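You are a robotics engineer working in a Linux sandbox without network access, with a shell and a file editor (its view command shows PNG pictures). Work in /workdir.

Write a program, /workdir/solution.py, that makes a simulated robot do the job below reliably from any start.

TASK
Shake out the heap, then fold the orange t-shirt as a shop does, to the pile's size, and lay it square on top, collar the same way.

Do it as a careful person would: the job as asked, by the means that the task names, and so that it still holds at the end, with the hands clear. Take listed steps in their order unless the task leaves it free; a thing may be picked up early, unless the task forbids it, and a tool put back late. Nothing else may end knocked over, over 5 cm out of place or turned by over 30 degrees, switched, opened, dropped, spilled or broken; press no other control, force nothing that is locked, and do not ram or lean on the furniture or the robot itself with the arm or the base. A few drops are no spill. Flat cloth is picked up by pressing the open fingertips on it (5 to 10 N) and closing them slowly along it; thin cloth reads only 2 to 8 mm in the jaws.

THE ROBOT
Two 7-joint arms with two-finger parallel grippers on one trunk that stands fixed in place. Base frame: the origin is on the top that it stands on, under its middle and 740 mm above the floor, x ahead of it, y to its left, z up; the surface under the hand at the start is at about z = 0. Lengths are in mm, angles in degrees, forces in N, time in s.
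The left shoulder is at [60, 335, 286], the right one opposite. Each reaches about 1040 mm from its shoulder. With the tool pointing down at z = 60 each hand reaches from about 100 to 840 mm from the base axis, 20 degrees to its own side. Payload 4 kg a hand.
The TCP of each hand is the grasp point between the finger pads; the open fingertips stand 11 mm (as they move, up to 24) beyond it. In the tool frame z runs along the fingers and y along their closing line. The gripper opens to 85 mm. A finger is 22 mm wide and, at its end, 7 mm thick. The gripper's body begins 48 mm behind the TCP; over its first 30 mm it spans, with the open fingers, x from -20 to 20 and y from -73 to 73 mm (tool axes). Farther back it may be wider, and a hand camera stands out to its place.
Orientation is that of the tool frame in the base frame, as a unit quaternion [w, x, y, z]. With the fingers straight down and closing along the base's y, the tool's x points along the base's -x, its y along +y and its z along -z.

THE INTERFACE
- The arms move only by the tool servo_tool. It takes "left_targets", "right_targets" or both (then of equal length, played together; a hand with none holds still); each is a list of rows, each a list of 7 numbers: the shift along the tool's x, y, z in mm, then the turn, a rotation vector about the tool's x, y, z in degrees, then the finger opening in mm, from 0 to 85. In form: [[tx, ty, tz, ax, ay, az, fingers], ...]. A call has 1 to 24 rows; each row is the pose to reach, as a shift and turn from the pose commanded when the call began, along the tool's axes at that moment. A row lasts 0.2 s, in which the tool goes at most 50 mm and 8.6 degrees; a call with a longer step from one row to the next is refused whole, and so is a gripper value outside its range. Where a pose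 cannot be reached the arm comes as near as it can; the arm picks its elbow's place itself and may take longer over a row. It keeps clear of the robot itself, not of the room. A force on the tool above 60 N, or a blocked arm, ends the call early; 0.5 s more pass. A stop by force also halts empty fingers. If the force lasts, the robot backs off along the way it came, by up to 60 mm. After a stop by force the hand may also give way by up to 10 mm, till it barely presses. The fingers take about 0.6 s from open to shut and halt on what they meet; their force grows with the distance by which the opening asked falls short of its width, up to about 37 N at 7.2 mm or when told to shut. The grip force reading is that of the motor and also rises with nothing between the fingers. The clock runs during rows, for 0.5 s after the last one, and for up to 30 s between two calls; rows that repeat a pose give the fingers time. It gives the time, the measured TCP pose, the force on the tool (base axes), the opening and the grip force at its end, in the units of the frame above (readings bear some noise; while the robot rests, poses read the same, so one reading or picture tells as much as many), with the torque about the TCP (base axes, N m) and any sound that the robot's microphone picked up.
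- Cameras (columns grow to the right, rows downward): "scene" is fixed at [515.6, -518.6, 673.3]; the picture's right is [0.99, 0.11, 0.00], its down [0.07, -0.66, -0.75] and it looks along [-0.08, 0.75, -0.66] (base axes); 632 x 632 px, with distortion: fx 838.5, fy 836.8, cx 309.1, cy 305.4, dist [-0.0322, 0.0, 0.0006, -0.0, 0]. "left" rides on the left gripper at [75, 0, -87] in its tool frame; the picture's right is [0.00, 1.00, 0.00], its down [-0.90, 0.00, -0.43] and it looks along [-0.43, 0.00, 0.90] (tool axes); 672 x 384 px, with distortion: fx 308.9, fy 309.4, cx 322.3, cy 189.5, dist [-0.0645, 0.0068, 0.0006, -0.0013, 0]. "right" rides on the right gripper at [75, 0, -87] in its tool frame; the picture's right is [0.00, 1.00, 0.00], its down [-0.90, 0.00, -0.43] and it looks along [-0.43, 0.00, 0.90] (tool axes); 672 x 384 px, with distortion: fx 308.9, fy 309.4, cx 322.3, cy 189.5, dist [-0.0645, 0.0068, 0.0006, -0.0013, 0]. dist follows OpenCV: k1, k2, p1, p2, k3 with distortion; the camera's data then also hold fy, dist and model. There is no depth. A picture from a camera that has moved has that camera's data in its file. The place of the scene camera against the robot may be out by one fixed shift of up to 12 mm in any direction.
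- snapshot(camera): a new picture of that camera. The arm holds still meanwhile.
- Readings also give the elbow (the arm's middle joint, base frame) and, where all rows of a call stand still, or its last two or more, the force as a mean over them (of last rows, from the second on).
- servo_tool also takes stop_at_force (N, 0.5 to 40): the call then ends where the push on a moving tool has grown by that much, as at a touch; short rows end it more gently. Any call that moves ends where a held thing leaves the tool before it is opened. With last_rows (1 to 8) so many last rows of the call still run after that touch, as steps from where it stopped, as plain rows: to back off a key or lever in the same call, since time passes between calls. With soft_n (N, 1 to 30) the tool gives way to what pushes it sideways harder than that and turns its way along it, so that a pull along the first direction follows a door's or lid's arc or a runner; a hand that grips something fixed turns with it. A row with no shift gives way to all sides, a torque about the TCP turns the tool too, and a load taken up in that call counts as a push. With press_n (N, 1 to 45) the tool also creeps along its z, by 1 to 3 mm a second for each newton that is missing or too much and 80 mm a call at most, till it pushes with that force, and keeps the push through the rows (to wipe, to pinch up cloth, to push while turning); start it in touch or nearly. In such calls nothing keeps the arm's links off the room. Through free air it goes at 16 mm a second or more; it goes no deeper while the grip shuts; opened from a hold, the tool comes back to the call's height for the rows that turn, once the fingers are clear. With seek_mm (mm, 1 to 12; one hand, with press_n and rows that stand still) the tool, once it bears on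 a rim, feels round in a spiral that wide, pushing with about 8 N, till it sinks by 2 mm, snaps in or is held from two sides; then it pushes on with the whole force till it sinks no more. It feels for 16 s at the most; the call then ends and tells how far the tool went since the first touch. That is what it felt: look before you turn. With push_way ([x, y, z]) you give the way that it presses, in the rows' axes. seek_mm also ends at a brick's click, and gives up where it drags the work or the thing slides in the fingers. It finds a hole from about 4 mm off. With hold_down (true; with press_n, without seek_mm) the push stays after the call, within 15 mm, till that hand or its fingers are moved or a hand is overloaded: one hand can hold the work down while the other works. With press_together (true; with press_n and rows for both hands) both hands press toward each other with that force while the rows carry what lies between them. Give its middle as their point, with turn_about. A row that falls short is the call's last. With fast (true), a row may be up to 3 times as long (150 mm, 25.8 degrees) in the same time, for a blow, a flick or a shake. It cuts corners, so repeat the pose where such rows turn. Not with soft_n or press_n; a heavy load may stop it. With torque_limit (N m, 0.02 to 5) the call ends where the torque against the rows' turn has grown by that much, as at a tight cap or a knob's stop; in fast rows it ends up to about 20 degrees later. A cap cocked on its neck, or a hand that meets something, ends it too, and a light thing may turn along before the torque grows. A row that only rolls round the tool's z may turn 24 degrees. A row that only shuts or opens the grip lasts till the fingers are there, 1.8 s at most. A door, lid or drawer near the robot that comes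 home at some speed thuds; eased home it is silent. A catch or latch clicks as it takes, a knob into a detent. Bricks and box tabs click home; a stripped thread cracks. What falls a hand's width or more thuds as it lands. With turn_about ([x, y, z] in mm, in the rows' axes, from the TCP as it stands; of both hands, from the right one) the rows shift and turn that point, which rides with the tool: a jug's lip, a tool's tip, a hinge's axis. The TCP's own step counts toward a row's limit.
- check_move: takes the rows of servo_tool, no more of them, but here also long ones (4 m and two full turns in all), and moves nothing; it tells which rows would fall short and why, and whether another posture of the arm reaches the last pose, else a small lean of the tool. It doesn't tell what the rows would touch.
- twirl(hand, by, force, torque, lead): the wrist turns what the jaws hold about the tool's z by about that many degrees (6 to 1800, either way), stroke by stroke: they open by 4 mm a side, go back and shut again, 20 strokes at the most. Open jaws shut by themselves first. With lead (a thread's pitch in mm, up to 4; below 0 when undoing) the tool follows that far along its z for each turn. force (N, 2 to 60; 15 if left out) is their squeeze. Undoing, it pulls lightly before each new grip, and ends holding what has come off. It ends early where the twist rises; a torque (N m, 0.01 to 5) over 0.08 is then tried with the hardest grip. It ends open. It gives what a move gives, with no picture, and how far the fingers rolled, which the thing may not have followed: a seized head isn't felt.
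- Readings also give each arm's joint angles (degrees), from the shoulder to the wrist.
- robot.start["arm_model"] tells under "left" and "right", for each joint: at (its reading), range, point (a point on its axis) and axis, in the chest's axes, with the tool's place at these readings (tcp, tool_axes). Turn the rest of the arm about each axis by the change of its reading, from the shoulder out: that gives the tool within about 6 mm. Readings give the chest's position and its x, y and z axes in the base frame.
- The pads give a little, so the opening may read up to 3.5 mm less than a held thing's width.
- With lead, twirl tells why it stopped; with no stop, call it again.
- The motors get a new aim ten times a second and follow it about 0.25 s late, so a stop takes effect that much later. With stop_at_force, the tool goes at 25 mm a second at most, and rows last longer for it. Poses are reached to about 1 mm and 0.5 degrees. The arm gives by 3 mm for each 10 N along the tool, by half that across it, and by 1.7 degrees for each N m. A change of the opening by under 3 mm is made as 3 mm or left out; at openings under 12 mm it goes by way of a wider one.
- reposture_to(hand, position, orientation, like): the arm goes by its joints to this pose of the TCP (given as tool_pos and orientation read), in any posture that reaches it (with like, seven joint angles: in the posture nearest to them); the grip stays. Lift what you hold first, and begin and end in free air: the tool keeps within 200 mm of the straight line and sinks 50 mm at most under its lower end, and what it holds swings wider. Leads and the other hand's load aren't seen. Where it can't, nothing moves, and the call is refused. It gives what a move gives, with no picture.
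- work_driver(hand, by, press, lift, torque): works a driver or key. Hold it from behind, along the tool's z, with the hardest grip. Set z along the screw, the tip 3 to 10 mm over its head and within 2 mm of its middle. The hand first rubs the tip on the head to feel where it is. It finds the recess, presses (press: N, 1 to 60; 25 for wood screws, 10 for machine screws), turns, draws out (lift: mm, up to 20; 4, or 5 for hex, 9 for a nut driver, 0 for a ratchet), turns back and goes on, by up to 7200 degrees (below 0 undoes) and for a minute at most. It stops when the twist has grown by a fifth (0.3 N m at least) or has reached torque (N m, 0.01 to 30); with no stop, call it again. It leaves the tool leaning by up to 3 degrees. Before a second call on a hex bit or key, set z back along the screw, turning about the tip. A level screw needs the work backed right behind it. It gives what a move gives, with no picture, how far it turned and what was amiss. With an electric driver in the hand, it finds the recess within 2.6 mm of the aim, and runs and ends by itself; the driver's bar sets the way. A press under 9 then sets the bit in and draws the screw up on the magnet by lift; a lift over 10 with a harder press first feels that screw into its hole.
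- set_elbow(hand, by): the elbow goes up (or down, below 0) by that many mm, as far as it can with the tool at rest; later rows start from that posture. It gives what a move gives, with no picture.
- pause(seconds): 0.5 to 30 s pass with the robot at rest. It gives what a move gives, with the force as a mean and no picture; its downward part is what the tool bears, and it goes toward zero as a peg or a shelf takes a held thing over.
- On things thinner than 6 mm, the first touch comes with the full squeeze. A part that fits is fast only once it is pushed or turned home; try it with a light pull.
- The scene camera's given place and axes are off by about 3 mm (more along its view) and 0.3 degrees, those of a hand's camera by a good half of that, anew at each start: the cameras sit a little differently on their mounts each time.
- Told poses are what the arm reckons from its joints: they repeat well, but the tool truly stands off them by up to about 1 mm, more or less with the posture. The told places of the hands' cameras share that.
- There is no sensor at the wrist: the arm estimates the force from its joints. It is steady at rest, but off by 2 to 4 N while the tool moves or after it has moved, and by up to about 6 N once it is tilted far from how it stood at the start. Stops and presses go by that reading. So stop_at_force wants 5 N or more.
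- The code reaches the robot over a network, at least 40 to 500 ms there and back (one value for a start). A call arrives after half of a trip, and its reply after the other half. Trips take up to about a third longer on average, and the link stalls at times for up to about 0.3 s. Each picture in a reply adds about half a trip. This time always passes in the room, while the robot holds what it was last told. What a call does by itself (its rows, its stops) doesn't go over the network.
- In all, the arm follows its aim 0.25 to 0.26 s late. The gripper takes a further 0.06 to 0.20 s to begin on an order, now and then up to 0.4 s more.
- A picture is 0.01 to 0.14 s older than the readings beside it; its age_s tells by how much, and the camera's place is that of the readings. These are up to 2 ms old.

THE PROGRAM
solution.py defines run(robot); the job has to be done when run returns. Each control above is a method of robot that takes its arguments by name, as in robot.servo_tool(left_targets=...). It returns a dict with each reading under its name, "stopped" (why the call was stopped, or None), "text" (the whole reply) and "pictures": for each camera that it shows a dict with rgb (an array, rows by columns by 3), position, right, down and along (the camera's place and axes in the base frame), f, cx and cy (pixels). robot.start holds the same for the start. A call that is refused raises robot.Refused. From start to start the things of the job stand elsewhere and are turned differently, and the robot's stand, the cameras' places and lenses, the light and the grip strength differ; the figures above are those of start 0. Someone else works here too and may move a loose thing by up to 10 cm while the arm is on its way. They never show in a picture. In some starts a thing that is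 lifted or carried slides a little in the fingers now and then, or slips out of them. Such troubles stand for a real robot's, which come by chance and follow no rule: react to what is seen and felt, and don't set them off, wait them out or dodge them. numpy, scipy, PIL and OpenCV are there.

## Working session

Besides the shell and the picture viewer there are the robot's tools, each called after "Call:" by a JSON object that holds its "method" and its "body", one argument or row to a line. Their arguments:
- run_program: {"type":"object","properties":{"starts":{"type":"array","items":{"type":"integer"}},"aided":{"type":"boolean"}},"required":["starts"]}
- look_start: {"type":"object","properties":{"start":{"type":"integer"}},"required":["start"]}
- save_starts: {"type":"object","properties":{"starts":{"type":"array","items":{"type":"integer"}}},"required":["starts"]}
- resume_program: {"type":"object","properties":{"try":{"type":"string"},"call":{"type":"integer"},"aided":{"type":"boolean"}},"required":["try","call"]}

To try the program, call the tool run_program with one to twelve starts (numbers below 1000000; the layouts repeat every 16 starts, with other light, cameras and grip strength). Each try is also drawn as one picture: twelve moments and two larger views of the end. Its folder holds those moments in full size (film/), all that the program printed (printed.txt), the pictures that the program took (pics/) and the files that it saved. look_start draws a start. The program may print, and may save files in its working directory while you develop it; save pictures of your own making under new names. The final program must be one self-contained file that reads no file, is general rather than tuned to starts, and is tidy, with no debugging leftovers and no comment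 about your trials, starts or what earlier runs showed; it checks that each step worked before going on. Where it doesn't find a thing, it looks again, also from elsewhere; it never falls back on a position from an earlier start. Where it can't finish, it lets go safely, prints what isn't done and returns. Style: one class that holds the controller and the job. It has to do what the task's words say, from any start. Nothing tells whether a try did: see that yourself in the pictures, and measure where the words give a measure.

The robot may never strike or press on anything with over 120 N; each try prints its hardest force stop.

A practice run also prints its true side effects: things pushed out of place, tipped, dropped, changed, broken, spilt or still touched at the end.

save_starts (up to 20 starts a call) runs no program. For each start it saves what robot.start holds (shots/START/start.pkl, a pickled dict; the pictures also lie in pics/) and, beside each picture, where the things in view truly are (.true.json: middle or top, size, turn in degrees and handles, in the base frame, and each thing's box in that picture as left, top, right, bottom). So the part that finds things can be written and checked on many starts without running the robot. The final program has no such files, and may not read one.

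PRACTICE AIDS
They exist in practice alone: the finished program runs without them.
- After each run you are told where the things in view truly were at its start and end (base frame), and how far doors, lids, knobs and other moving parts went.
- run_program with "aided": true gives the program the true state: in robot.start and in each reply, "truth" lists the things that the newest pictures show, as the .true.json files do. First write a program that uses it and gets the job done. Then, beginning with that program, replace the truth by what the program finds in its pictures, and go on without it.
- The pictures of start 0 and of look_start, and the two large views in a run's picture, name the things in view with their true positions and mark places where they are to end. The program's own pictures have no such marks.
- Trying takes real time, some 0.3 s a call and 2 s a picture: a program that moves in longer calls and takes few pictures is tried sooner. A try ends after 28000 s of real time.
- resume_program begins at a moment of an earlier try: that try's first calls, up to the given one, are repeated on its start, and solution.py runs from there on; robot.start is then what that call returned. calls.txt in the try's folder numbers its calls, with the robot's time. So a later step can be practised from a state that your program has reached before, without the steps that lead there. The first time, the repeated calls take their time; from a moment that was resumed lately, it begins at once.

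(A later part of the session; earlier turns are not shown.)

View /tmp/v.png

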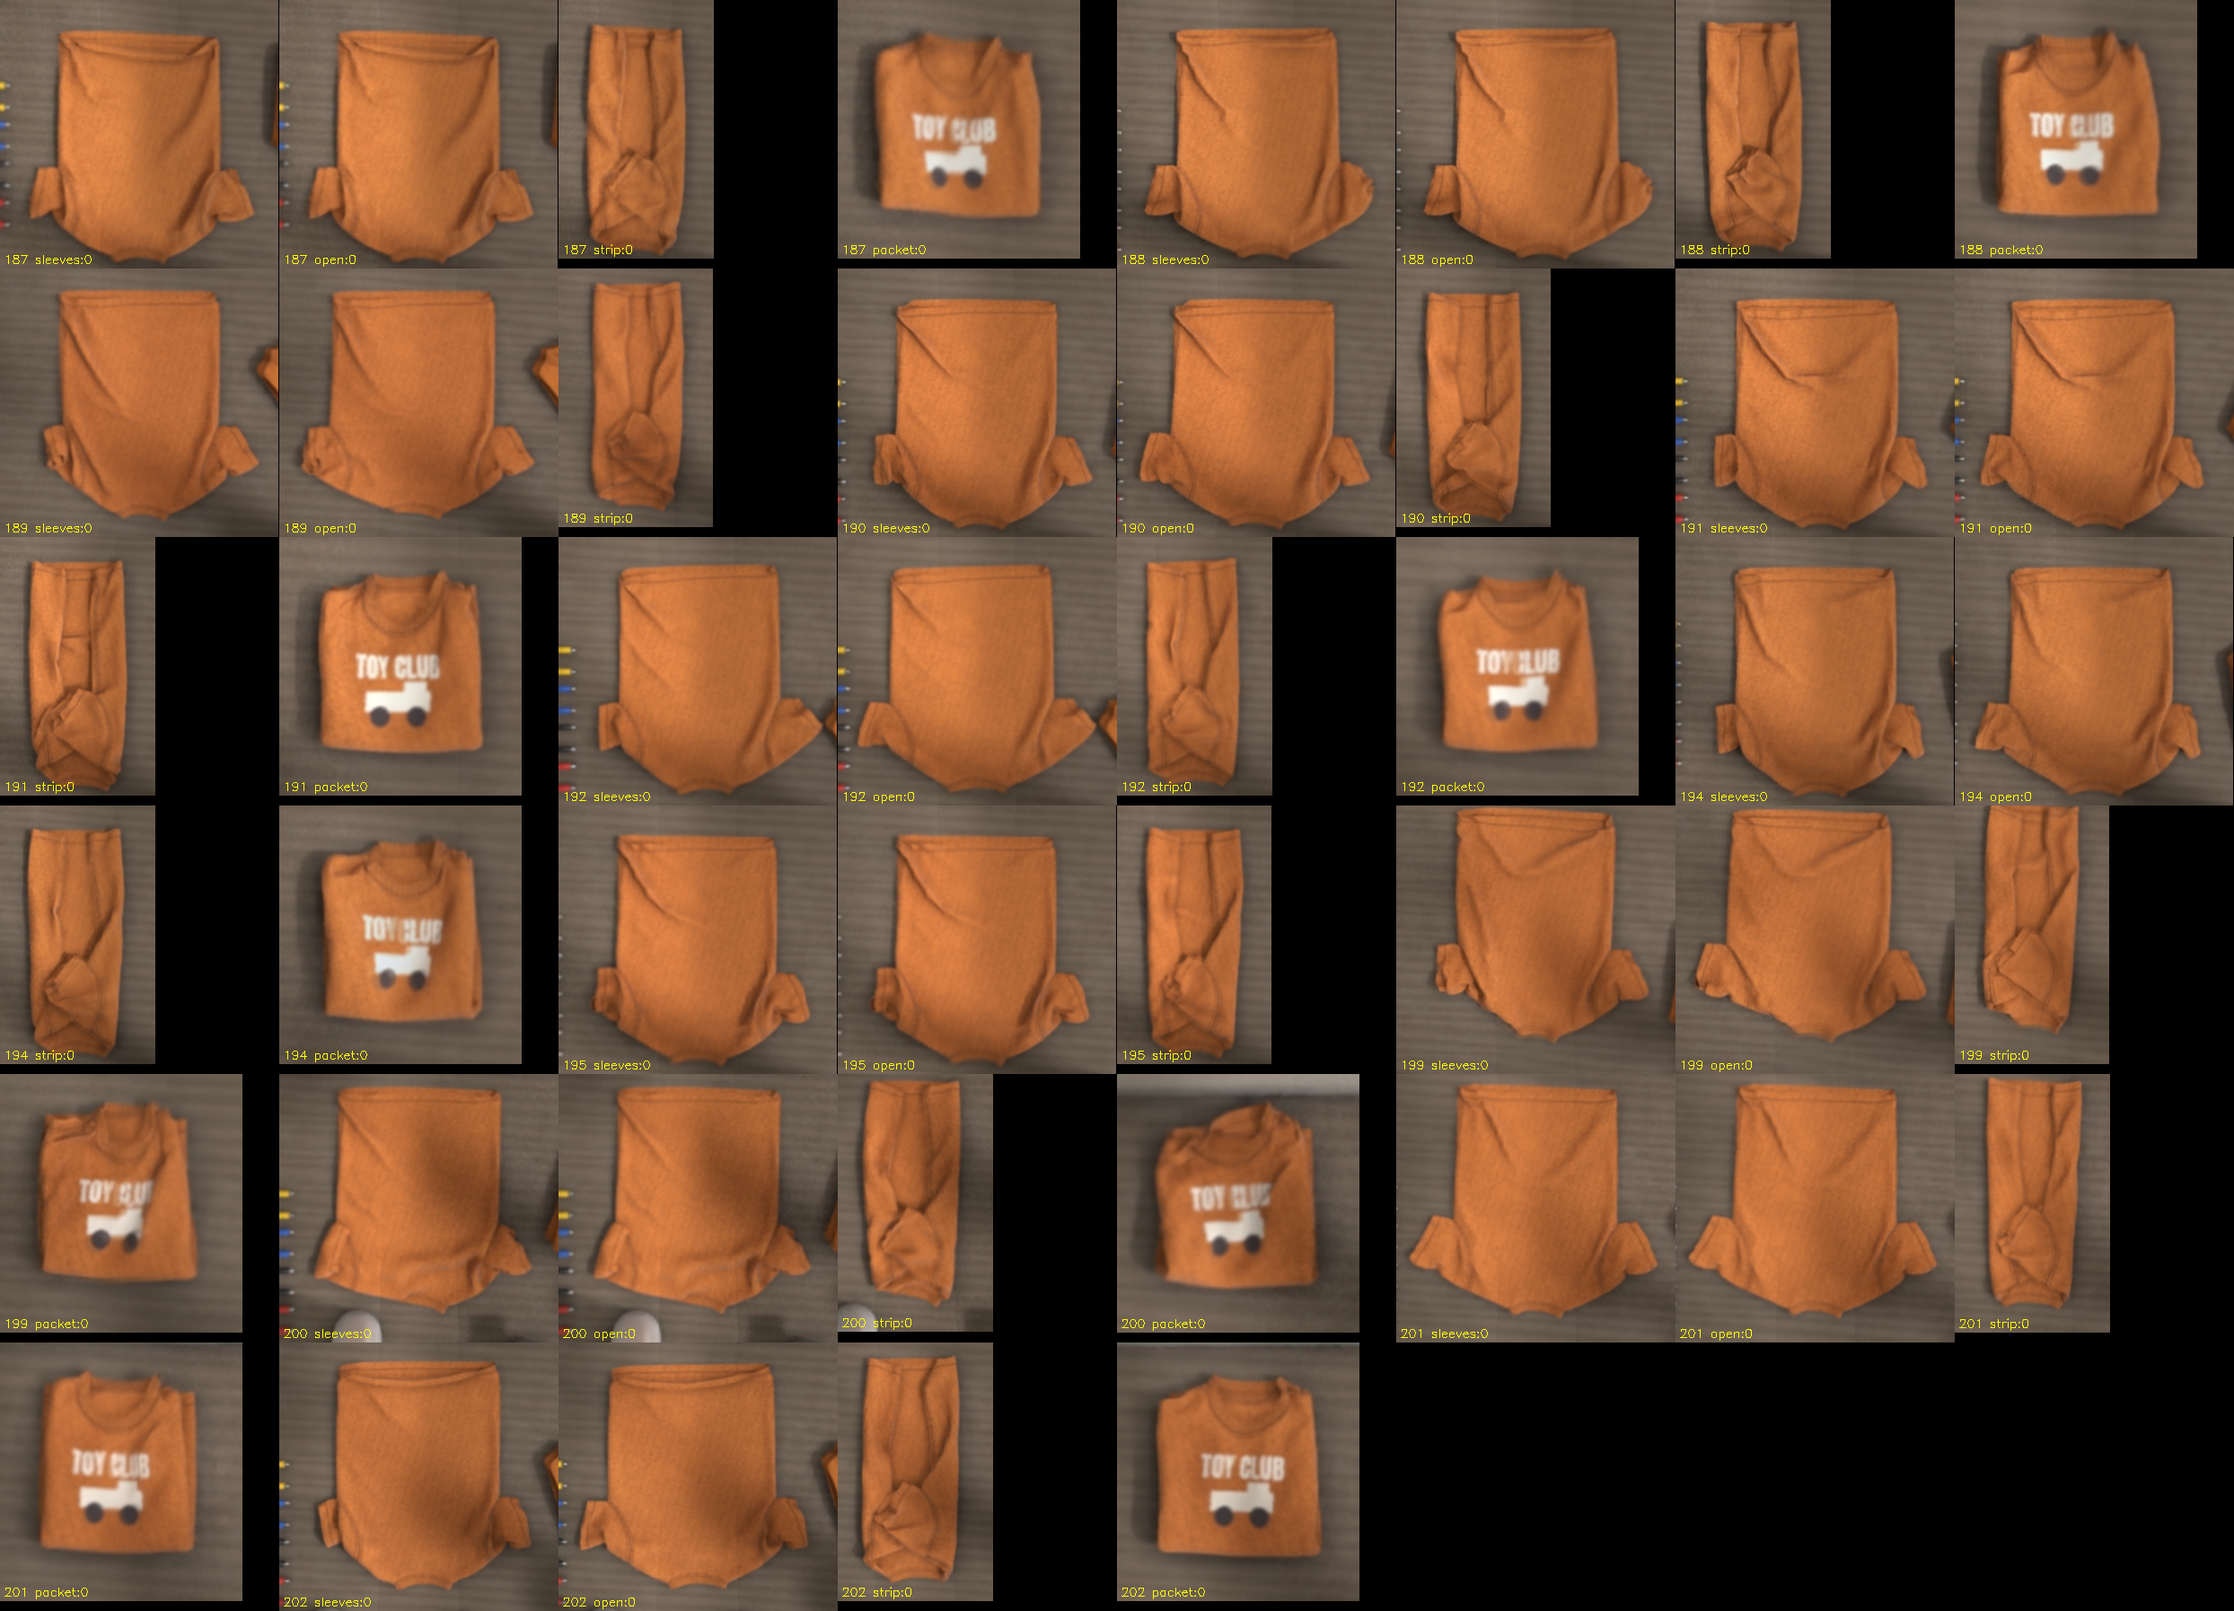

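```bash
cd /workdir/dev; cat p0_head.py p1_motion.py p2_sight.py
```

```text
"""Shake out a heaped t-shirt, fold it as a shop does and lay it square on its pile.

A pose is [x, y, z of the fingertips, yaw, lean toward +x, lean toward +y, opening];
the two hands' poses go together as an array of two rows, left then right.
A frame is [x, y, heading] on the table; in it, s runs along the heading and t to its left.
"""
from contextlib import suppress
from itertools import permutations

import cv2
import numpy as np
from scipy import ndimage
from scipy.spatial.transform import Rotation

HANDS = ("left", "right")
SIDE = np.array([1, -1])
BOTH = np.array([True, True])
X, Y, Z, YAW, LEAN_X, LEAN_Y, GAP = range(7)
DOWN = Rotation.from_quat([0, 1, 0, 0])

# The hand as balls (x, y, z from the fingertips, radius): wrist, barrel, knuckles, camera, plug.
HAND_BALLS = np.array([[0, 0, -333, 64], [0, 0, -170, 48], [0, 46, -90, 25], [0, -46, -90, 25],
                       [72, 0, -130, 38], [-42, 0, -135, 26]], float)
COLUMN_RADIUS = 47
ELBOW_SWING = (0, -40)
LEANS = np.mgrid[-45:46, -45:46].reshape(2, -1).T.astype(float)

# The table is mapped on a grid of CELL mm.
CELL = 2.0
GRID = np.stack(np.meshgrid(np.arange(0, 900, CELL), np.arange(-800, 900, CELL), indexing="ij"), -1)
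SEARCH = np.array([[0, 0], [90, 0], [0, -130], [0, 130], [-90, 0]])

# The shirt lying open, in mm: its body, and the middle of a cuff from the middle of the hem.
WIDTH, LENGTH, SHOULDER_DROP = 310, 435, 52
CUFF_S, CUFF_T = -285, 222

# How often the whole job, the spreading and any other step are tried.
ROUNDS, SPREADS, TRIES = 3, 10, 3


class ShirtFolder:
    def __init__(self, robot):
        self.robot = robot
        self.reading = robot.start
        joints = np.array([robot.start["arm_model"][hand]["point"] for hand in HANDS])
        self.shoulders = joints[:, 0] * [1, 1, 0] + robot.start["chest position"]
        self.upper_arm, self.forearm = np.linalg.norm(np.diff(joints[0, 1::2], axis=0), axis=1)
        self.walls = np.array([np.inf, np.inf])
        self.pile = self.pile_size = self.lane = self.place = self.colour = self.print_due = None
        self.pile_top = self.stage = 0
        self.stacked = False
        self.shirt = np.zeros(GRID.shape[:2], bool)
        self.pose = self.measured_pose([min(85, self.reading[hand + "_width"]) for hand in HANDS])

    # ---- Geometry ----

    @staticmethod
    def axes(heading):
        """Rows: the unit vectors along a heading and to its left."""
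        c, s = np.cos(np.radians(heading)), np.sin(np.radians(heading))
        return np.array([[c, s], [-s, c]])

    @staticmethod
    def heading(vector):
        return np.degrees(np.arctan2(vector[..., 1], vector[..., 0]))

    @staticmethod
    def wrap(angle, period=360):
        return (angle + period / 2) % period - period / 2

    def to_table(self, frame, points):
        return frame[:2] + np.asarray(points) @ self.axes(frame[2])

    def to_frame(self, frame, points):
        return (points - frame[:2]) @ self.axes(frame[2]).T

    @staticmethod
    def tilt(lean):
        return Rotation.from_rotvec(lean @ [[0, -1, 0], [1, 0, 0]], degrees=True)

    def attitude(self, yaw, lean):
        return self.tilt(lean) * Rotation.from_euler("z", yaw, degrees=True) * DOWN

    @staticmethod
    def finger_reach(gap):
        """How far the fingertips stand beyond the TCP; they swing forward as they shut."""
        return np.sqrt(57.15 ** 2 - (gap / 2 - 4.9) ** 2) - 32.04

    def tool(self, pose):
        """The TCP and the orientation of one hand's pose."""
        turn = self.attitude(pose[YAW], pose[LEAN_X:GAP])
        return pose[:YAW] - turn.apply([0, 0, self.finger_reach(pose[GAP])]), turn

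    def pair(self, frame, s, t, z, yaw, ahead=0, outward=0, gap=0):
        """Poses mirrored about a frame's axis; each value is one number or one for each hand."""
        s, t, z, yaw, ahead, outward, gap, _ = np.broadcast_arrays(s, t, z, yaw, ahead, outward, gap, SIDE)
        lean = np.c_[ahead, SIDE * outward] @ self.axes(frame[2])
        return np.c_[self.to_table(frame, np.c_[s, SIDE * t]), z, frame[2] + SIDE * yaw, lean, gap]

    @staticmethod
    def vary(pose, z=None, rise=0, gap=None, shift=0):
        pose = pose.copy()
        pose[:, :Z] += shift
        pose[:, Z] = (pose[:, Z] if z is None else z) + rise
        if gap is not None:
            pose[:, GAP] = gap
        return pose

    # ---- Motion ----

    def read(self, name):
        return np.array([self.reading[f"{hand}_{name}"] for hand in HANDS])

    def bearing(self, i, point):
        """The direction of a point from an arm's shoulder, counted toward that arm's side."""
        return SIDE[i] * self.heading(point[:Z] - self.shoulders[i, :Z])

    def measured_pose(self, gaps):
        poses = []
        for i, gap in enumerate(gaps):
            turn = Rotation.from_quat(np.roll(self.read("orientation")[i], -1))
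            along = turn.apply([0, 0, 1])
            lean = along[:2] / max(np.hypot(*along[:2]), 1e-9) * np.degrees(np.arccos(min(-along[2], 1)))
            tip = self.read("tool_pos")[i] + along * self.finger_reach(gap)
            yaw = (self.tilt(lean).inv() * turn * DOWN.inv()).as_rotvec(degrees=True)[2]
            wound = SIDE[i] * (180 + self.bearing(i, tip) - self.read("joint angles")[i, 6])
            poses.append([*tip, wound + self.wrap(yaw - wound), *lean, gap])
        return np.array(poses)

    def strain(self, i, pose, leans):
        """For each lean, how far a hand is beyond its arm's reach or too near a wall or column."""
        turns = self.attitude(pose[YAW], leans).as_matrix()
        balls = pose[:YAW] + np.einsum("nij,bj->nbi", turns, HAND_BALLS[:, :3])
        radii = HAND_BALLS[:, 3]
        wrist = balls[:, 0] - self.shoulders[i]
        reach, level = np.linalg.norm(wrist, axis=1), np.hypot(wrist[:, X], wrist[:, Y])
        crook = (self.forearm ** 2 + reach ** 2 - self.upper_arm ** 2) / (2 * self.forearm * reach)
        slope = np.arctan2(wrist[:, Z], level) - np.arccos(np.clip(crook, -1, 1))
        forearm = np.c_[wrist[:, :Z] * (np.cos(slope) / level)[:, None], np.sin(slope)]
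        bend = np.degrees(np.arccos(np.clip(np.sum(forearm * turns[:, :, 2], axis=1), -1, 1)))
        excess = [0 * reach, 258 - reach, reach - 712, 5 * (bend - 113),
                  (balls[..., :Z] + radii[:, None] + 13 - self.walls).max(axis=(1, 2))]
        for j, column in enumerate(self.shoulders):
            above = np.maximum(balls[..., Z] - column[Z], 0) * (j == i)
            away = np.hypot(np.linalg.norm(balls[..., :Z] - column[:Z], axis=2), above)
            excess.append((radii + COLUMN_RADIUS + 30 - away).max(axis=1))
        return np.max(excess, axis=0)

    def fit(self, poses, uneven=1):
        """The nearest poses that the arms can take, by leaning the hands about their fingertips.

        A lean that lifts one finger above the other counts uneven times as much.
        """
        poses = poses.copy()
        poses[:, :Z] = np.minimum(poses[:, :Z], self.walls - 36)
        for i, pose in enumerate(poses):
            if self.strain(i, pose, pose[None, LEAN_X:GAP])[0] > 0:
                change = (LEANS - pose[LEAN_X:GAP]) @ self.axes(pose[YAW]).T
                cost = np.hypot(change[:, 0], uneven * change[:, 1]) + 50 * self.strain(i, pose, LEANS)
                pose[LEAN_X:GAP] = LEANS[np.argmin(cost)]
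            barrel = pose[:YAW] + self.tool(pose)[1].apply(HAND_BALLS[1, :3])
            middle = SIDE[i] * (180 + self.bearing(i, barrel))
            pose[YAW] = np.clip(pose[YAW], middle - 145, middle + 145)
        return poses

    def between(self, a, b, step, turn):
        """Poses after a, up to b, a step and a turn apart; the hands keep their distance as they circle."""
        way = max(np.linalg.norm(self.tool(p)[0] - self.tool(q)[0]) for p, q in zip(a, b))
        angle = np.linalg.norm((b - a)[:, YAW:GAP], axis=1).max()
        path = np.linspace(a, b, 1 + int(np.ceil(max(way / step, angle / turn, 1))))
        arms = path[..., :Z] - path[..., :Z].mean(axis=1, keepdims=True)
        radii = np.linalg.norm(arms, axis=2, keepdims=True)
        path[..., :Z] += arms * np.maximum(radii[[0, -1]].min() / radii - 1, 0)
        return path[1:]

    def move(self, *goals, step=40, fast=False, **options):
        """Take the hands through the goals, step mm a row."""
        most = 3 if fast else 1
        path = [self.pose]
        for goal in goals:
            for poses in self.between(path[-1], self.fit(goal), step, 7 * most):
                path.extend(self.between(path[-1], self.fit(poses), 47 * most, 7.6 * most))
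        for first in range(1, len(path), 24):
            self.play(np.array(path[first:first + 24]), fast=fast, **options)

    def play(self, path, **options):
        for i, hand in enumerate(HANDS):
            origin, start = self.tool(self.pose[i])
            rows = []
            for pose in path[:, i]:
                tcp, turn = self.tool(pose)
                rows.append([*start.inv().apply(tcp - origin),
                             *(start.inv() * turn).as_rotvec(degrees=True), np.clip(pose[GAP], 0, 85)])
            options[hand + "_targets"] = np.array(rows).tolist()
        self.command(self.robot.servo_tool, path[-1], **options)

    def command(self, control, goal, **arguments):
        """Call a control that is to leave the hands at the goal; raise RuntimeError if it falls short."""
        try:
            self.reading = control(**arguments)
        except self.robot.Refused as refusal:
            raise RuntimeError(str(refusal)) from refusal
        trouble = self.reading["stopped"] or next((key for key in self.reading if "out of reach" in key), None)
        self.pose = self.measured_pose(goal[:, GAP]) if trouble else goal
        if trouble:
            raise RuntimeError(trouble)

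    def ease_arms(self):
        """Bring each arm back to the posture in which its wrist has room and its elbow keeps clear."""
        for i, swing in enumerate(ELBOW_SWING):
            joints = self.read("joint angles")[i]
            if abs(joints[2] - swing) > 20 or min(joints[1], joints[5]) < -15:
                tcp, turn = self.tool(self.pose[i])
                bearing = self.bearing(i, tcp)
                like = [0.75 * swing - bearing, abs(joints[1]), swing, joints[3], 0, abs(joints[5]),
                        180 + bearing - SIDE[i] * self.pose[i, YAW]]
                with suppress(RuntimeError):
                    self.command(self.robot.reposture_to, self.pose, hand=HANDS[i], position=tcp.tolist(),
                                 orientation=np.roll(turn.as_quat(), 1).tolist(), like=np.array(like).tolist())

    def hover(self, poses):
        """Take the empty hands up and over to poses high above the table."""
        try:
            self.move(self.vary(self.pose, z=np.maximum(self.pose[:, Z], 170)), poses, poses, step=100, fast=True)
        except RuntimeError:
            for hand in HANDS:
                with suppress(RuntimeError):
                    self.command(self.robot.set_elbow, self.pose, hand=hand, by=150)
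            self.ease_arms()
            self.move(poses, poses)
        self.ease_arms()

    # ---- Sight ----

    def snap(self, i):
        return self.robot.snapshot(camera=HANDS[i])["pictures"][HANDS[i]]

    @staticmethod
    def project(picture, z):
        """The pixel of each grid cell at height z, and whether it shows beside the open fingers."""
        rays = np.dstack([GRID, np.full(GRID.shape[:2], z)]) - picture["position"]
        depth = np.maximum(rays @ picture["along"], 1)
        x, y = rays @ picture["right"] / depth, rays @ picture["down"] / depth
        k1, k2, p1, p2, k3 = picture["dist"]
        r2 = np.minimum(x * x + y * y, 3)
        scale = 1 + r2 * (k1 + r2 * (k2 + r2 * k3))
        u = picture["f"] * (x * scale + 2 * p1 * x * y + p2 * (r2 + 2 * x * x)) + picture["cx"]
        v = picture["fy"] * (y * scale + p1 * (r2 + 2 * y * y) + 2 * p2 * x * y) + picture["cy"]
        rows, columns = picture["rgb"].shape[:2]
        inside = (r2 < 3) & (u > 1) & (u < columns - 2) & (v > 1) & (v < rows - 14)
        return u.astype(np.float32), v.astype(np.float32), inside & ((y < 0.125) | (np.abs(x) < 0.32))

    def top_view(self, pictures, z):
        """Log colours on the grid relative to the bare table's, each cell from the nearest camera."""
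        total, weights = 0, 0
        for picture in pictures:
            u, v, seen = self.project(picture, z)
            rgb = cv2.GaussianBlur(picture["rgb"].astype(np.float32), (0, 0), 0.7)
            colour = np.log(cv2.remap(rgb, u, v, cv2.INTER_LINEAR) + 4)
            camera = picture["position"][:Z]
            near = np.all(GRID < np.minimum(self.walls, camera + 200), axis=2)
            table = seen & near & (colour[..., 0] - colour[..., 2] < 0.7)
            weight = seen * np.exp(-np.linalg.norm(GRID - camera, axis=2) / 30)
            total = total + weight[..., None] * (colour - np.median(colour[table], axis=0))
            weights = weights + weight
        return (total / np.maximum(weights, 1e-30)[..., None]).astype(np.float32), weights > 0

    @staticmethod
    def orange(colour):
        """Where orange cloth lies, its print included."""
        red, green = colour[..., 0] - colour[..., 1], colour[..., 1] - colour[..., 2]
        mask = (red > 0.2) & (green > 0.17) & (red + green > 0.52) & (green < 3.5 * red)
        return ndimage.binary_opening(ndimage.binary_fill_holes(mask), iterations=2)

    @staticmethod
    def ink(colour, cloth):
        """The white and the dark parts of the print on a piece of cloth."""
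        grey = ndimage.binary_erosion(cloth, iterations=2) & (colour[..., 0] - colour[..., 2] < 0.3)
        return grey & (colour[..., 2] > 0.4), grey & (colour[..., 0] < 0)

    @staticmethod
    def blobs(mask, least=12000):
        """The separate pieces of a mask that cover at least so many square mm, largest first."""
        labels, _ = ndimage.label(mask)
        areas = np.bincount(labels.ravel())[1:] * CELL ** 2
        return [labels == k + 1 for k in np.argsort(-areas) if areas[k] >= least]

    def find_walls(self, colour, seen):
        """Where the table ends ahead and on the left: the strongest straight change of colour."""
        walls = []
        bare = np.where((seen & ~self.orange(colour))[..., None], colour, np.nan)
        for axis, view in ((X, bare), (Y, bare.swapaxes(0, 1))):
            places = np.unique(GRID[..., axis])[4:-4]
            if walls:
                view = view[:, :int(walls[0] / CELL)]
            change = view[8:] - view[:-8]
            lines = (places > 400) & (np.isfinite(change[..., 0]).sum(axis=1) * CELL > 200)
            change = np.nanmedian(change[lines], axis=1)
            strength = np.abs(change[:, 1]) + 3 * np.abs(change[:, 0] - change[:, 1])
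            walls.append(places[lines][np.argmax(strength)] - 2 * CELL)
        return np.array(walls)

    @staticmethod
    def clutter(colour, seen):
        """Where anything stands out from the table around it."""
        levels = np.clip(colour * 80 + 128, 0, 255).astype(np.uint8)
        change = (levels - cv2.medianBlur(levels, 25).astype(float)) / 80
        stands_out = (np.abs(change).max(axis=2) > 0.3) | (np.ptp(colour, axis=2) > 0.5)
        return ndimage.binary_opening(stands_out & ndimage.binary_erosion(seen, iterations=6))
```

```bash
cd /workdir/dev; cat p3_find.py p4_hand.py
```

```text
    # ---- Finding things ----

    def look(self, place):
        """Pictures of both hand cameras from high above a place."""
        self.hover(self.pair(np.array([*place, 0]), 0, 150, 450, 90, outward=-10, gap=85))
        return [self.snap(0), self.snap(1)]

    def look_at_pile(self, place):
        """A picture of the right hand's camera from straight above the pile."""
        s = [max(0, 380 - place[X]), 0]
        self.hover(self.pair(np.array([*place, 0]), s, [400, 45], 420, 90, ahead=[0, -10], outward=-13, gap=85))
        return self.snap(1)

    @staticmethod
    def sample(values, points):
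        cells = np.round((points - GRID[0, 0]) / CELL).astype(int)
        cells = np.clip(cells, 0, np.array(values.shape[:2]) - 1)
        return values[cells[..., 0], cells[..., 1]]

    def on_pile(self, margin):
        return np.all(np.abs(self.to_frame(self.pile, GRID)) < self.pile_size / 2 + margin, axis=2)

    def print_frame(self, colour, cloth):
        """The middle of the print on a piece of cloth and its heading toward the collar, if it shows."""
        white, dark = self.ink(colour, cloth)
        if white.sum() * CELL ** 2 < 1500 or not dark.any():
            return None
        middle = GRID[white].mean(axis=0)
        return np.array([*middle, self.heading(middle - GRID[dark].mean(axis=0))])

    def printed(self, picture, z):
        """The piece of cloth, apart from where the shirt last lay, that shows the most print; and the print."""
        colour, _ = self.top_view([picture], z)
        pieces = [cloth for cloth in self.blobs(self.orange(colour)) if not np.any(cloth & self.shirt)]
        if not pieces:
            return None, None
        cloth = max(pieces, key=lambda piece: self.ink(colour, piece)[0].sum())
        return cloth, self.print_frame(colour, cloth)

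    def survey(self):
        """Find the walls, the pile, the heap and a free lane in which to lay the shirt out."""
        between_hands = np.array([350, self.pose[:, Y].mean()])
        self.ease_arms()
        for offset in SEARCH:
            pictures = self.look(between_hands + offset)
            colour, seen = self.top_view(pictures, 0)
            self.walls = self.find_walls(colour, seen)
            pile, mark = self.printed(pictures[1], 0)
            if mark is None:
                continue
            heaps = [cloth for cloth in self.blobs(self.orange(colour)) if not np.any(cloth & pile)]
            if heaps:
                self.find_pile(mark[:2], pictures[1])
                self.place = GRID[heaps[0]].mean(axis=0)
                cloths = ndimage.binary_dilation(heaps[0] | pile, iterations=15)
                self.choose_lane(self.clutter(colour, seen) & ~cloths | self.on_pile(0))
                return
        raise RuntimeError("the heap and the pile were not both found")

    def print_height(self, pictures):
        """The height of a print above the table, from its parallax in two pictures."""
        marks = [self.printed(picture, 0)[1][:2] for picture in pictures]
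        slants = [(p["position"][:Z] - mark) / p["position"][Z] for p, mark in zip(pictures, marks)]
        parallax = slants[0] - slants[1]
        return (marks[1] - marks[0]) @ parallax / (parallax @ parallax)

    def find_pile(self, place, from_afar=None):
        """The pile's frame, heading toward the collar, and size; given a picture from afar, also its height."""
        for offset in SEARCH:
            above = self.look_at_pile(place + offset)
            if from_afar and self.printed(above, 0)[1] is not None:
                self.pile_top = self.print_height([from_afar, above]) + 4
            cloth, mark = self.printed(above, 0.7 * self.pile_top)
            if mark is not None:
                centre, _, angle = cv2.minAreaRect(GRID[cloth].astype(np.float32))
                self.pile = np.array([*centre, mark[2] + self.wrap(angle - mark[2], 90)])
                self.pile_size = np.ptp(self.to_frame(self.pile, GRID[cloth]), axis=0) + CELL
                return
        raise RuntimeError("the pile was not found")

    def choose_lane(self, taken):
        """Where the hem is to lie so that the open shirt keeps clear of everything else."""
        x = min(630, self.walls[X] - 66)
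        taken = taken & (GRID[..., X] > self.shoulders[0, X] + 80) & (GRID[..., X] < x)
        room = (ndimage.distance_transform_edt(~taken) - ndimage.distance_transform_edt(taken)) * CELL
        s = np.arange(-LENGTH + 60, 0, 10.0)
        half = np.where(np.abs(s - CUFF_S) < 60, CUFF_T + 10, WIDTH / 2 + 15)
        shape = np.concatenate([np.c_[s, half * share] for share in np.linspace(-1, 1, 41)])
        ys = self.place[Y] + np.arange(-200, 200, 4)
        clearance = np.array([self.sample(room, shape + [x, y]).min() for y in ys])
        y = ys[np.argmax(np.minimum(clearance, 30) - 0.05 * np.abs(ys))]
        self.lane = np.array([min(x, max(590, 560 + 0.4 * abs(y))), y, 0])

    def find_shirt(self):
        """Map the shirt from above its middle, or as near to that as keeps the elbows ahead of the shoulders."""
        for offset in (SEARCH[0], *SEARCH):
            above = self.place + offset
            self.colour, _ = self.top_view(self.look([max(above[X], 420), above[Y]]), 6)
            found = self.blobs(self.orange(self.colour) & ~self.on_pile(6))
            if found:
                self.shirt, self.place, self.stacked = found[0], GRID[found[0]].mean(axis=0), False
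                if np.linalg.norm(self.place - above) < 70 + np.linalg.norm(offset):
                    return
        raise RuntimeError("the shirt was not found")

    # ---- The shirt's shape ----

    def tip(self, way):
        """A grip just inside the outermost point of the shirt along a way, clear of the pile."""
        points = GRID[self.shirt & ~self.on_pile(25)]
        along = points @ way / np.linalg.norm(way)
        return points[along > along.max() - 25].mean(axis=0)

    def two_ends(self):
        """Grips at both ends of the shirt along its longest way."""
        hull = cv2.convexHull(GRID[self.shirt].astype(np.float32))[:, 0]
        way = max((hull[:, None] - hull).reshape(-1, 2), key=np.linalg.norm)
        return self.tip(way), self.tip(-way)

    def cover(self):
        """The shirt's area, as a share of what it covers lying open."""
        return self.shirt.sum() * CELL ** 2 / (WIDTH * LENGTH)

    def corners(self):
        """The points at which the outline turns sharply outward."""
        outlines, _ = cv2.findContours(self.shirt.astype(np.uint8), cv2.RETR_EXTERNAL, cv2.CHAIN_APPROX_NONE)
        columns, rows = max(outlines, key=len)[:, 0].T
        cover = cv2.GaussianBlur(self.shirt.astype(np.float32), (0, 0), 16 / CELL)[rows, columns]
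        return GRID[rows, columns][(cover < 0.43) & (cover == ndimage.minimum_filter1d(cover, 31, mode="wrap"))]

    def find_hem(self):
        """The frame, heading outward, and half the span of a square-cornered end as wide as the body."""
        best, hem = 0.89, (None, 0)
        for left, right in permutations(self.corners(), 2):
            half = np.linalg.norm(left - right) / 2
            if not 0.85 < 2 * half / WIDTH < 1.07:
                continue
            frame = np.array([*(left + right) / 2, self.wrap(self.heading(left - right) - 90)])
            fits = []
            for beyond in (-18, 18):
                rim = [np.linspace([beyond, -half + 20], [beyond, half - 20], 20)]
                rim += [np.linspace([-20, t], [-140, t], 10) for t in SIDE * (WIDTH / 2 - 4 + 2 * beyond)]
                fits.append(self.sample(self.shirt, self.to_table(frame, np.concatenate(rim))) == (beyond < 0))
            if np.mean(fits) > best:
                best, hem = np.mean(fits), (frame, half)
        return hem

    def face_up(self):
        return self.ink(self.colour, self.shirt)[0].sum() * CELL ** 2 > 600

    def extent(self, origin, heading):
        """How far the shirt reaches from a point along a heading."""
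        points = self.to_frame(np.array([*origin, heading]), GRID[self.shirt])
        return points[np.abs(points[:, 1]) < 4, 0].max(initial=0)

    def edges(self, frame, s):
        """How far the shirt reaches to the left and to the right of a frame's axis at s."""
        return np.array([self.extent(self.to_table(frame, [at, 0]), frame[2] + 90 * side)
                         for at, side in np.broadcast(s, SIDE)])

    def body(self, stretch):
        """The frame at the far end, midway between the sides along a stretch, and the length."""
        frame = np.array([*self.place, 0])
        for _ in range(3):
            along = self.to_frame(frame, GRID[self.shirt])[:, 0]
            end = np.percentile(along, 98) + 0.018 * np.ptp(along)
            back = np.linspace(30, stretch, 20)
            edges = np.array([self.edges(frame, end - s) for s in back])
            slope, offset = np.polyfit(-back, edges @ SIDE / 2, 1)
            frame = np.array([*self.to_table(frame, [end, offset]), frame[2] + np.degrees(np.arctan(slope))])
        return frame, end - along.min()

    def tucks(self, frame, length):
        """For each side, the s of a grip at the cuff's upper corner and how far the sleeve is tucked in.

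        A tucked sleeve is short and draws a notch into the shoulder; one that lies doubled over does not.
        """
        points = self.to_frame(frame, GRID[self.shirt])
        s = np.array([points[np.argmax(points @ [-0.5, side]), 0] + 14 for side in SIDE])
        sides = [self.extent(self.to_table(frame, [0, t]), frame[2] + 180) for t in SIDE * (WIDTH / 2 - 10)]
        notches = length - SHOULDER_DROP - np.array(sides)
        return s, np.minimum(CUFF_T + 3 - self.edges(frame, s), 1.5 * notches)

    def outermost(self, frame, stretch, line):
        """For each side, the s along a stretch at which the shirt stands out most beyond a line."""
        s, t = self.to_frame(frame, GRID[self.shirt]).T
        places = []
        for side in SIDE:
            beyond = np.where((s > stretch[0]) & (s < stretch[1]), side * t, 0) - line
            places.append(s[beyond > beyond.max() - np.clip(beyond.max() / 2, 4, 35)].mean())
        return np.array(places)

    def box(self, frame):
        """The middle and the size of the shirt in a frame."""
        points = self.to_frame(frame, GRID[self.shirt])
        return (points.min(axis=0) + points.max(axis=0)) / 2, np.ptp(points, axis=0)

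    # ---- Handling cloth ----

    def sideways(self, frame):
        """For each hand, the way from its side toward a frame's axis."""
        return -np.outer(SIDE, self.axes(frame[2])[1])

    def lengthways(self, heading):
        return np.tile(self.axes(heading)[0], (2, 1))

    def holding(self, least=0.8):
        return (self.pose[:, GAP] == 0) & (self.read("width") > least)

    def pinch(self, edges, inward, depth=22, force=8, thickness=2, least=1, busy=BOTH):
        """The busy hands take hold of edges of cloth, depth mm inward of them; the jaws must then read least mm.

        The inner finger pins the cloth while the outer one slides along beneath and turns the edge up.
        """
        def closing(gap):
            poses = self.vary(edges, gap=gap, shift=inward * (depth - gap / 2))
            poses[:, LEAN_X:GAP] += inward * np.degrees(np.arcsin(thickness / (max(gap, 13, 2 * thickness) + 7)))
            poses = self.fit(poses, uneven=4)
            for pose, way, needed in zip(poses, inward, busy):
                across, along, _ = self.tool(pose)[1].as_matrix().T
                rise = along[Z] * np.sign(along[:Z] @ way) * (gap / 2 + 3.5)
                pose[Z] += max(rise, thickness - rise) + 5 * abs(across[Z]) if needed else 100
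            return poses

        start = closing(depth + 10)
        self.move(self.vary(start, rise=185), self.vary(start, rise=65), step=100, fast=True)
        free = self.read("ft_force")[:, Z]
        self.move(*[self.vary(start, rise=rise) for rise in (14, 6, 2, 0)])
        press = np.clip(0.3 * (force + free - self.read("ft_force")[:, Z]), -6, 7)
        self.move(*[self.vary(closing(gap), rise=-press) for gap in (*np.linspace(depth + 10, 13, 5), 0, 0)])
        self.move(self.vary(self.pose, rise=12))
        if not self.holding(least)[busy].all():
            self.let_go(-inward, 12)
            raise RuntimeError("the cloth was missed")

    def release(self, poses, onward, comb, gap=26):
        """Poses that open the jaws onward, then comb the edge that they held flat that way."""
        return [self.vary(poses, gap=gap, rise=rise, shift=onward * (gap / 2 + share * comb))
                for rise, share in ((1, 0), (2, 0), (3, 0.3), (4, 0.65), (6, 1), (25, 1), (65, 1))]

    def let_go(self, onward, comb):
        self.move(*self.release(self.pose, onward, comb))

    def shake_and_lay(self, poses, end=None, drop=LENGTH - 10):
        """Shake the shirt, which hangs drop mm, then lay it along the lane, the hands ending at x = end."""
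        def hands(x, z):
            carrying = self.vary(poses, z=z, shift=[x, self.lane[Y]] - poses[busy, :Z].mean(axis=0))
            return np.where(busy[:, None], carrying, self.pair(self.lane, -150, 250, 300, 90))

        busy = self.holding()
        if not busy.any():
            raise RuntimeError("the shirt slipped")
        end = end or self.lane[X] - 24
        first = max(end + 40 - drop, 125)
        self.place = np.array([end + 40 - drop / 2, self.lane[Y]])
        self.move(self.vary(self.pose, z=np.maximum(self.pose[:, Z], 250)), hands(300, 470))
        self.move(*[hands(300, z) for z in (480, 425, 495, 425, 495, 495)], step=140, fast=True)
        self.move(hands(first, drop + 45), hands(first, drop), hands(first + 15, drop - 40), hands(end - 20, 50),
                  hands(end, 16), step=35)
        held = self.holding()
        self.let_go(self.lengthways(0), 25)
        self.stage = self.stage + 1 if held.all() else 0

    def put_down(self):
        """After a mishap, leave the shirt on the table and free the hands."""
        with suppress(RuntimeError):
            if np.any(self.pose[self.holding(), Z] > 120):
                self.stacked = False
                self.shake_and_lay(self.pose)
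        with suppress(RuntimeError):
            low = np.where(self.holding(), np.minimum(self.pose[:, Z], self.pile_top + 40), self.pose[:, Z])
            self.move(self.vary(self.pose, z=low))
        with suppress(RuntimeError):
            self.move(*[self.vary(self.pose, gap=30, rise=rise) for rise in (0, 0, 50)])

    def spread_by_ends(self, *ends):
        """Take the shirt by two ends, draw them apart till it is taut, shake it and lay it out."""
        right, left = sorted(ends, key=lambda end: end[Y])
        frame = np.array([*(left + right) / 2, self.heading(left - right) - 90])
        half = np.linalg.norm(left - right) / 2
        self.pinch(self.pair(frame, 0, half + 6, 0, 0, outward=min(0, (half - 110) / 2)), self.sideways(frame))
        aloft = np.array([300, self.lane[Y], 0])
        half = max(half - 16, 85)
        self.move(self.vary(self.pose, z=160), self.pair(aloft, 0, half, 440, 0))
        half = max(half, CUFF_T - 12)
        try:
            self.move(self.pair(aloft, 0, half, 440, 0), step=4, stop_at_force=6)
        except RuntimeError:
            half = np.ptp(self.pose[:, Y]) / 2 - 10
        self.shake_and_lay(self.pair(aloft, 0, half, 440, 0), min(self.walls[X] - 80, 620), 370)

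    def spread_by_hem(self, hem, half):
        """Take the shirt by the corners of its hem, shake it and lay it out, face down if the arms allow."""
        facing = self.wrap(hem[2] + 180 * self.face_up())
        frame = np.array([*hem[:2], facing if abs(facing) < 115 else self.wrap(facing, 180)])
        self.pinch(self.pair(frame, 0, half - 16, 0, 90), -self.lengthways(hem[2]))
        lifted = self.pair(np.array([380, self.lane[Y], 0]), 0, half - 18, 250, 90)
        self.move(lifted)
        self.shake_and_lay(lifted)
        self.stage = 0

    def spread_by_tip(self, tip, heading, floor=0):
        """Lift the shirt with one hand by a tip that points along a heading, so that it falls open."""
        busy = (SIDE > 0) == (tip[Y] > self.lane[Y])
        yaw = (SIDE * heading + 45) % 180 + 45
        hands = self.pair(np.array([*tip, 0]), ~busy * (380 - tip[X]), ~busy * 280, floor, np.where(busy, yaw, 90))
        self.pinch(hands, -self.lengthways(heading), busy=busy)
        self.shake_and_lay(hands)

    def spread(self):
        """Shake the shirt by the points that bring it nearer to lying open, face down, hem away.

        While no hem shows, these stages follow each other: by both ends, twice by the tip that hung
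        lowest and the end across from it, and by the lowest tip alone.
        """
        hem, half = self.find_hem()
        lowest = self.tip([-1, 0])
        if hem is not None and self.cover() > 0.6 and abs(hem[2]) > 60:
            self.spread_by_hem(hem, half)
        elif hem is not None and self.cover() > 0.8:
            ways = [[0, -1], [1, -1] if self.face_up() else [0, 1]] @ self.axes(hem[2])
            self.spread_by_ends(*map(self.tip, ways))
        elif self.stage == 0:
            self.spread_by_ends(*self.two_ends())
        elif self.stage < 3:
            ends = [self.tip([1, side]) for side in SIDE]
            self.spread_by_ends(lowest, max(ends, key=lambda end: np.linalg.norm(end - lowest)))
        else:
            self.spread_by_tip(lowest, self.heading(lowest - self.place))

    def draw_cuffs(self, frame, s, slack, busy):
        """The busy hands take the cuffs at s and draw them outward by their slack."""
        t = np.where(busy, self.edges(frame, s), WIDTH / 2 + 30)
        self.pinch(self.pair(frame, s, t, 0, 180), self.sideways(frame), 19, busy=busy)
        drawn = self.pair(frame, np.minimum(s, CUFF_S - 45), t - 19 + slack, np.where(busy, 5, 105), 180)
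        self.move(self.vary(drawn, rise=12), drawn, step=10)
        self.let_go(-self.sideways(frame), 0)

    def turn_flaps(self, frame, s, busy, line, height, goal, tried):
        """One busy hand after the other carries the edge at s over its fold line, to s = goal, and lets go."""
        depth = 19 + 5 * tried
        t = np.where(busy, self.edges(frame, s), CUFF_T) - depth
        self.pinch(self.pair(frame, s, t + depth, 0, 180), self.sideways(frame), depth, 8 + 2 * tried, busy=busy)
        slant = np.clip(goal - s, -30, 0)
        for i in np.flatnonzero(busy):
            arc = [self.pair(frame, s + slant * share, line + (t - line) * np.cos(np.pi * share),
                             8 + (height - 8) * share + 0.75 * (t - line) * np.sin(np.pi * share), 180)
                   for share in np.linspace(0, 1, 4 + int((t[i] - line) / 20))[1:]]
            arc += self.release(arc[-1], self.sideways(frame), 15)
            arc.append(self.pair(frame, s, 210, 110, 180, gap=26))
            self.move(*[np.where(np.c_[SIDE] == SIDE[i], poses, self.pose) for poses in arc], step=44)

    def turn_collar(self, frame, length, tried):
        """Take both shoulders and carry them over to the hem."""
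        inside = self.pair(frame, 75 - length, 25, 0, 45, ahead=-13, outward=-13)
        headings = frame[2] + 135 * SIDE
        outward = self.axes(headings)[0].T
        reach = np.array([[self.extent(pose[:Z], heading)] for pose, heading in zip(inside, headings)])
        self.pinch(self.vary(inside, shift=outward * reach), -outward, 25 + 4 * tried, 9 + 2 * tried, 4, 1.4)
        s, t = self.to_frame(frame, self.pose[:, :Z]).T
        crease = (min(34, self.walls[X] - 15 - frame[X]) - length) / 2
        self.move(*[self.pair(frame, crease - (crease - s) * np.cos(np.pi * share), SIDE * t + 6 * share,
                              3 + 28 * share + 0.5 * (crease - s) * np.sin(np.pi * share),
                              45 + 90 * share, -14, -min(28, 14 + 36 * share))
                    for share in np.linspace(0, 1, 15)[1:]], step=46)
        self.place = self.to_table(frame, [-100, 0])
        self.let_go(self.axes(frame[2] + 45 * SIDE)[0].T, 18)

    def carry_to_pile(self, frame, t):
        """Scoop the folded shirt up by its sides, t from the frame's axis, and drape it onto the pile."""
        def hands(base, back, z, pitch):
            return self.pair(base, s - back, t, z, 180, pitch, -24)

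        middle, size = self.box(frame)
        hang = size[0] - 85
        s = middle[0] - size[0] / 2 + hang
        depth = np.clip(np.max(self.edges(frame, s) - t), 25, 70)
        self.pinch(self.pair(frame, s, t + depth, 0, 180), self.sideways(frame), depth, 10, 9, 4.7)
        goal = np.array([*self.to_table(self.pile, [6, 0] - middle), self.pile[2]])
        top, back = self.pile_top, 0.83 * hang
        self.move(hands(frame, 25, 70, 14), hands(frame, hang / 2, top + hang + 27, 8), step=30)
        self.move(hands(goal, 80, top + hang + 27, 4), hands(goal, back, top + hang + 12, 4), step=35)
        if not self.holding().all():
            raise RuntimeError("the folded shirt slipped")
        self.stacked = True
        self.move(hands(goal, back, top + back, 6), hands(goal, 0.2 * back, top + 50, 20),
                  hands(goal, 0, top + 24, 20), hands(goal, 0, top + 20, 0), step=25)
        self.let_go(-self.sideways(goal), 15)
```

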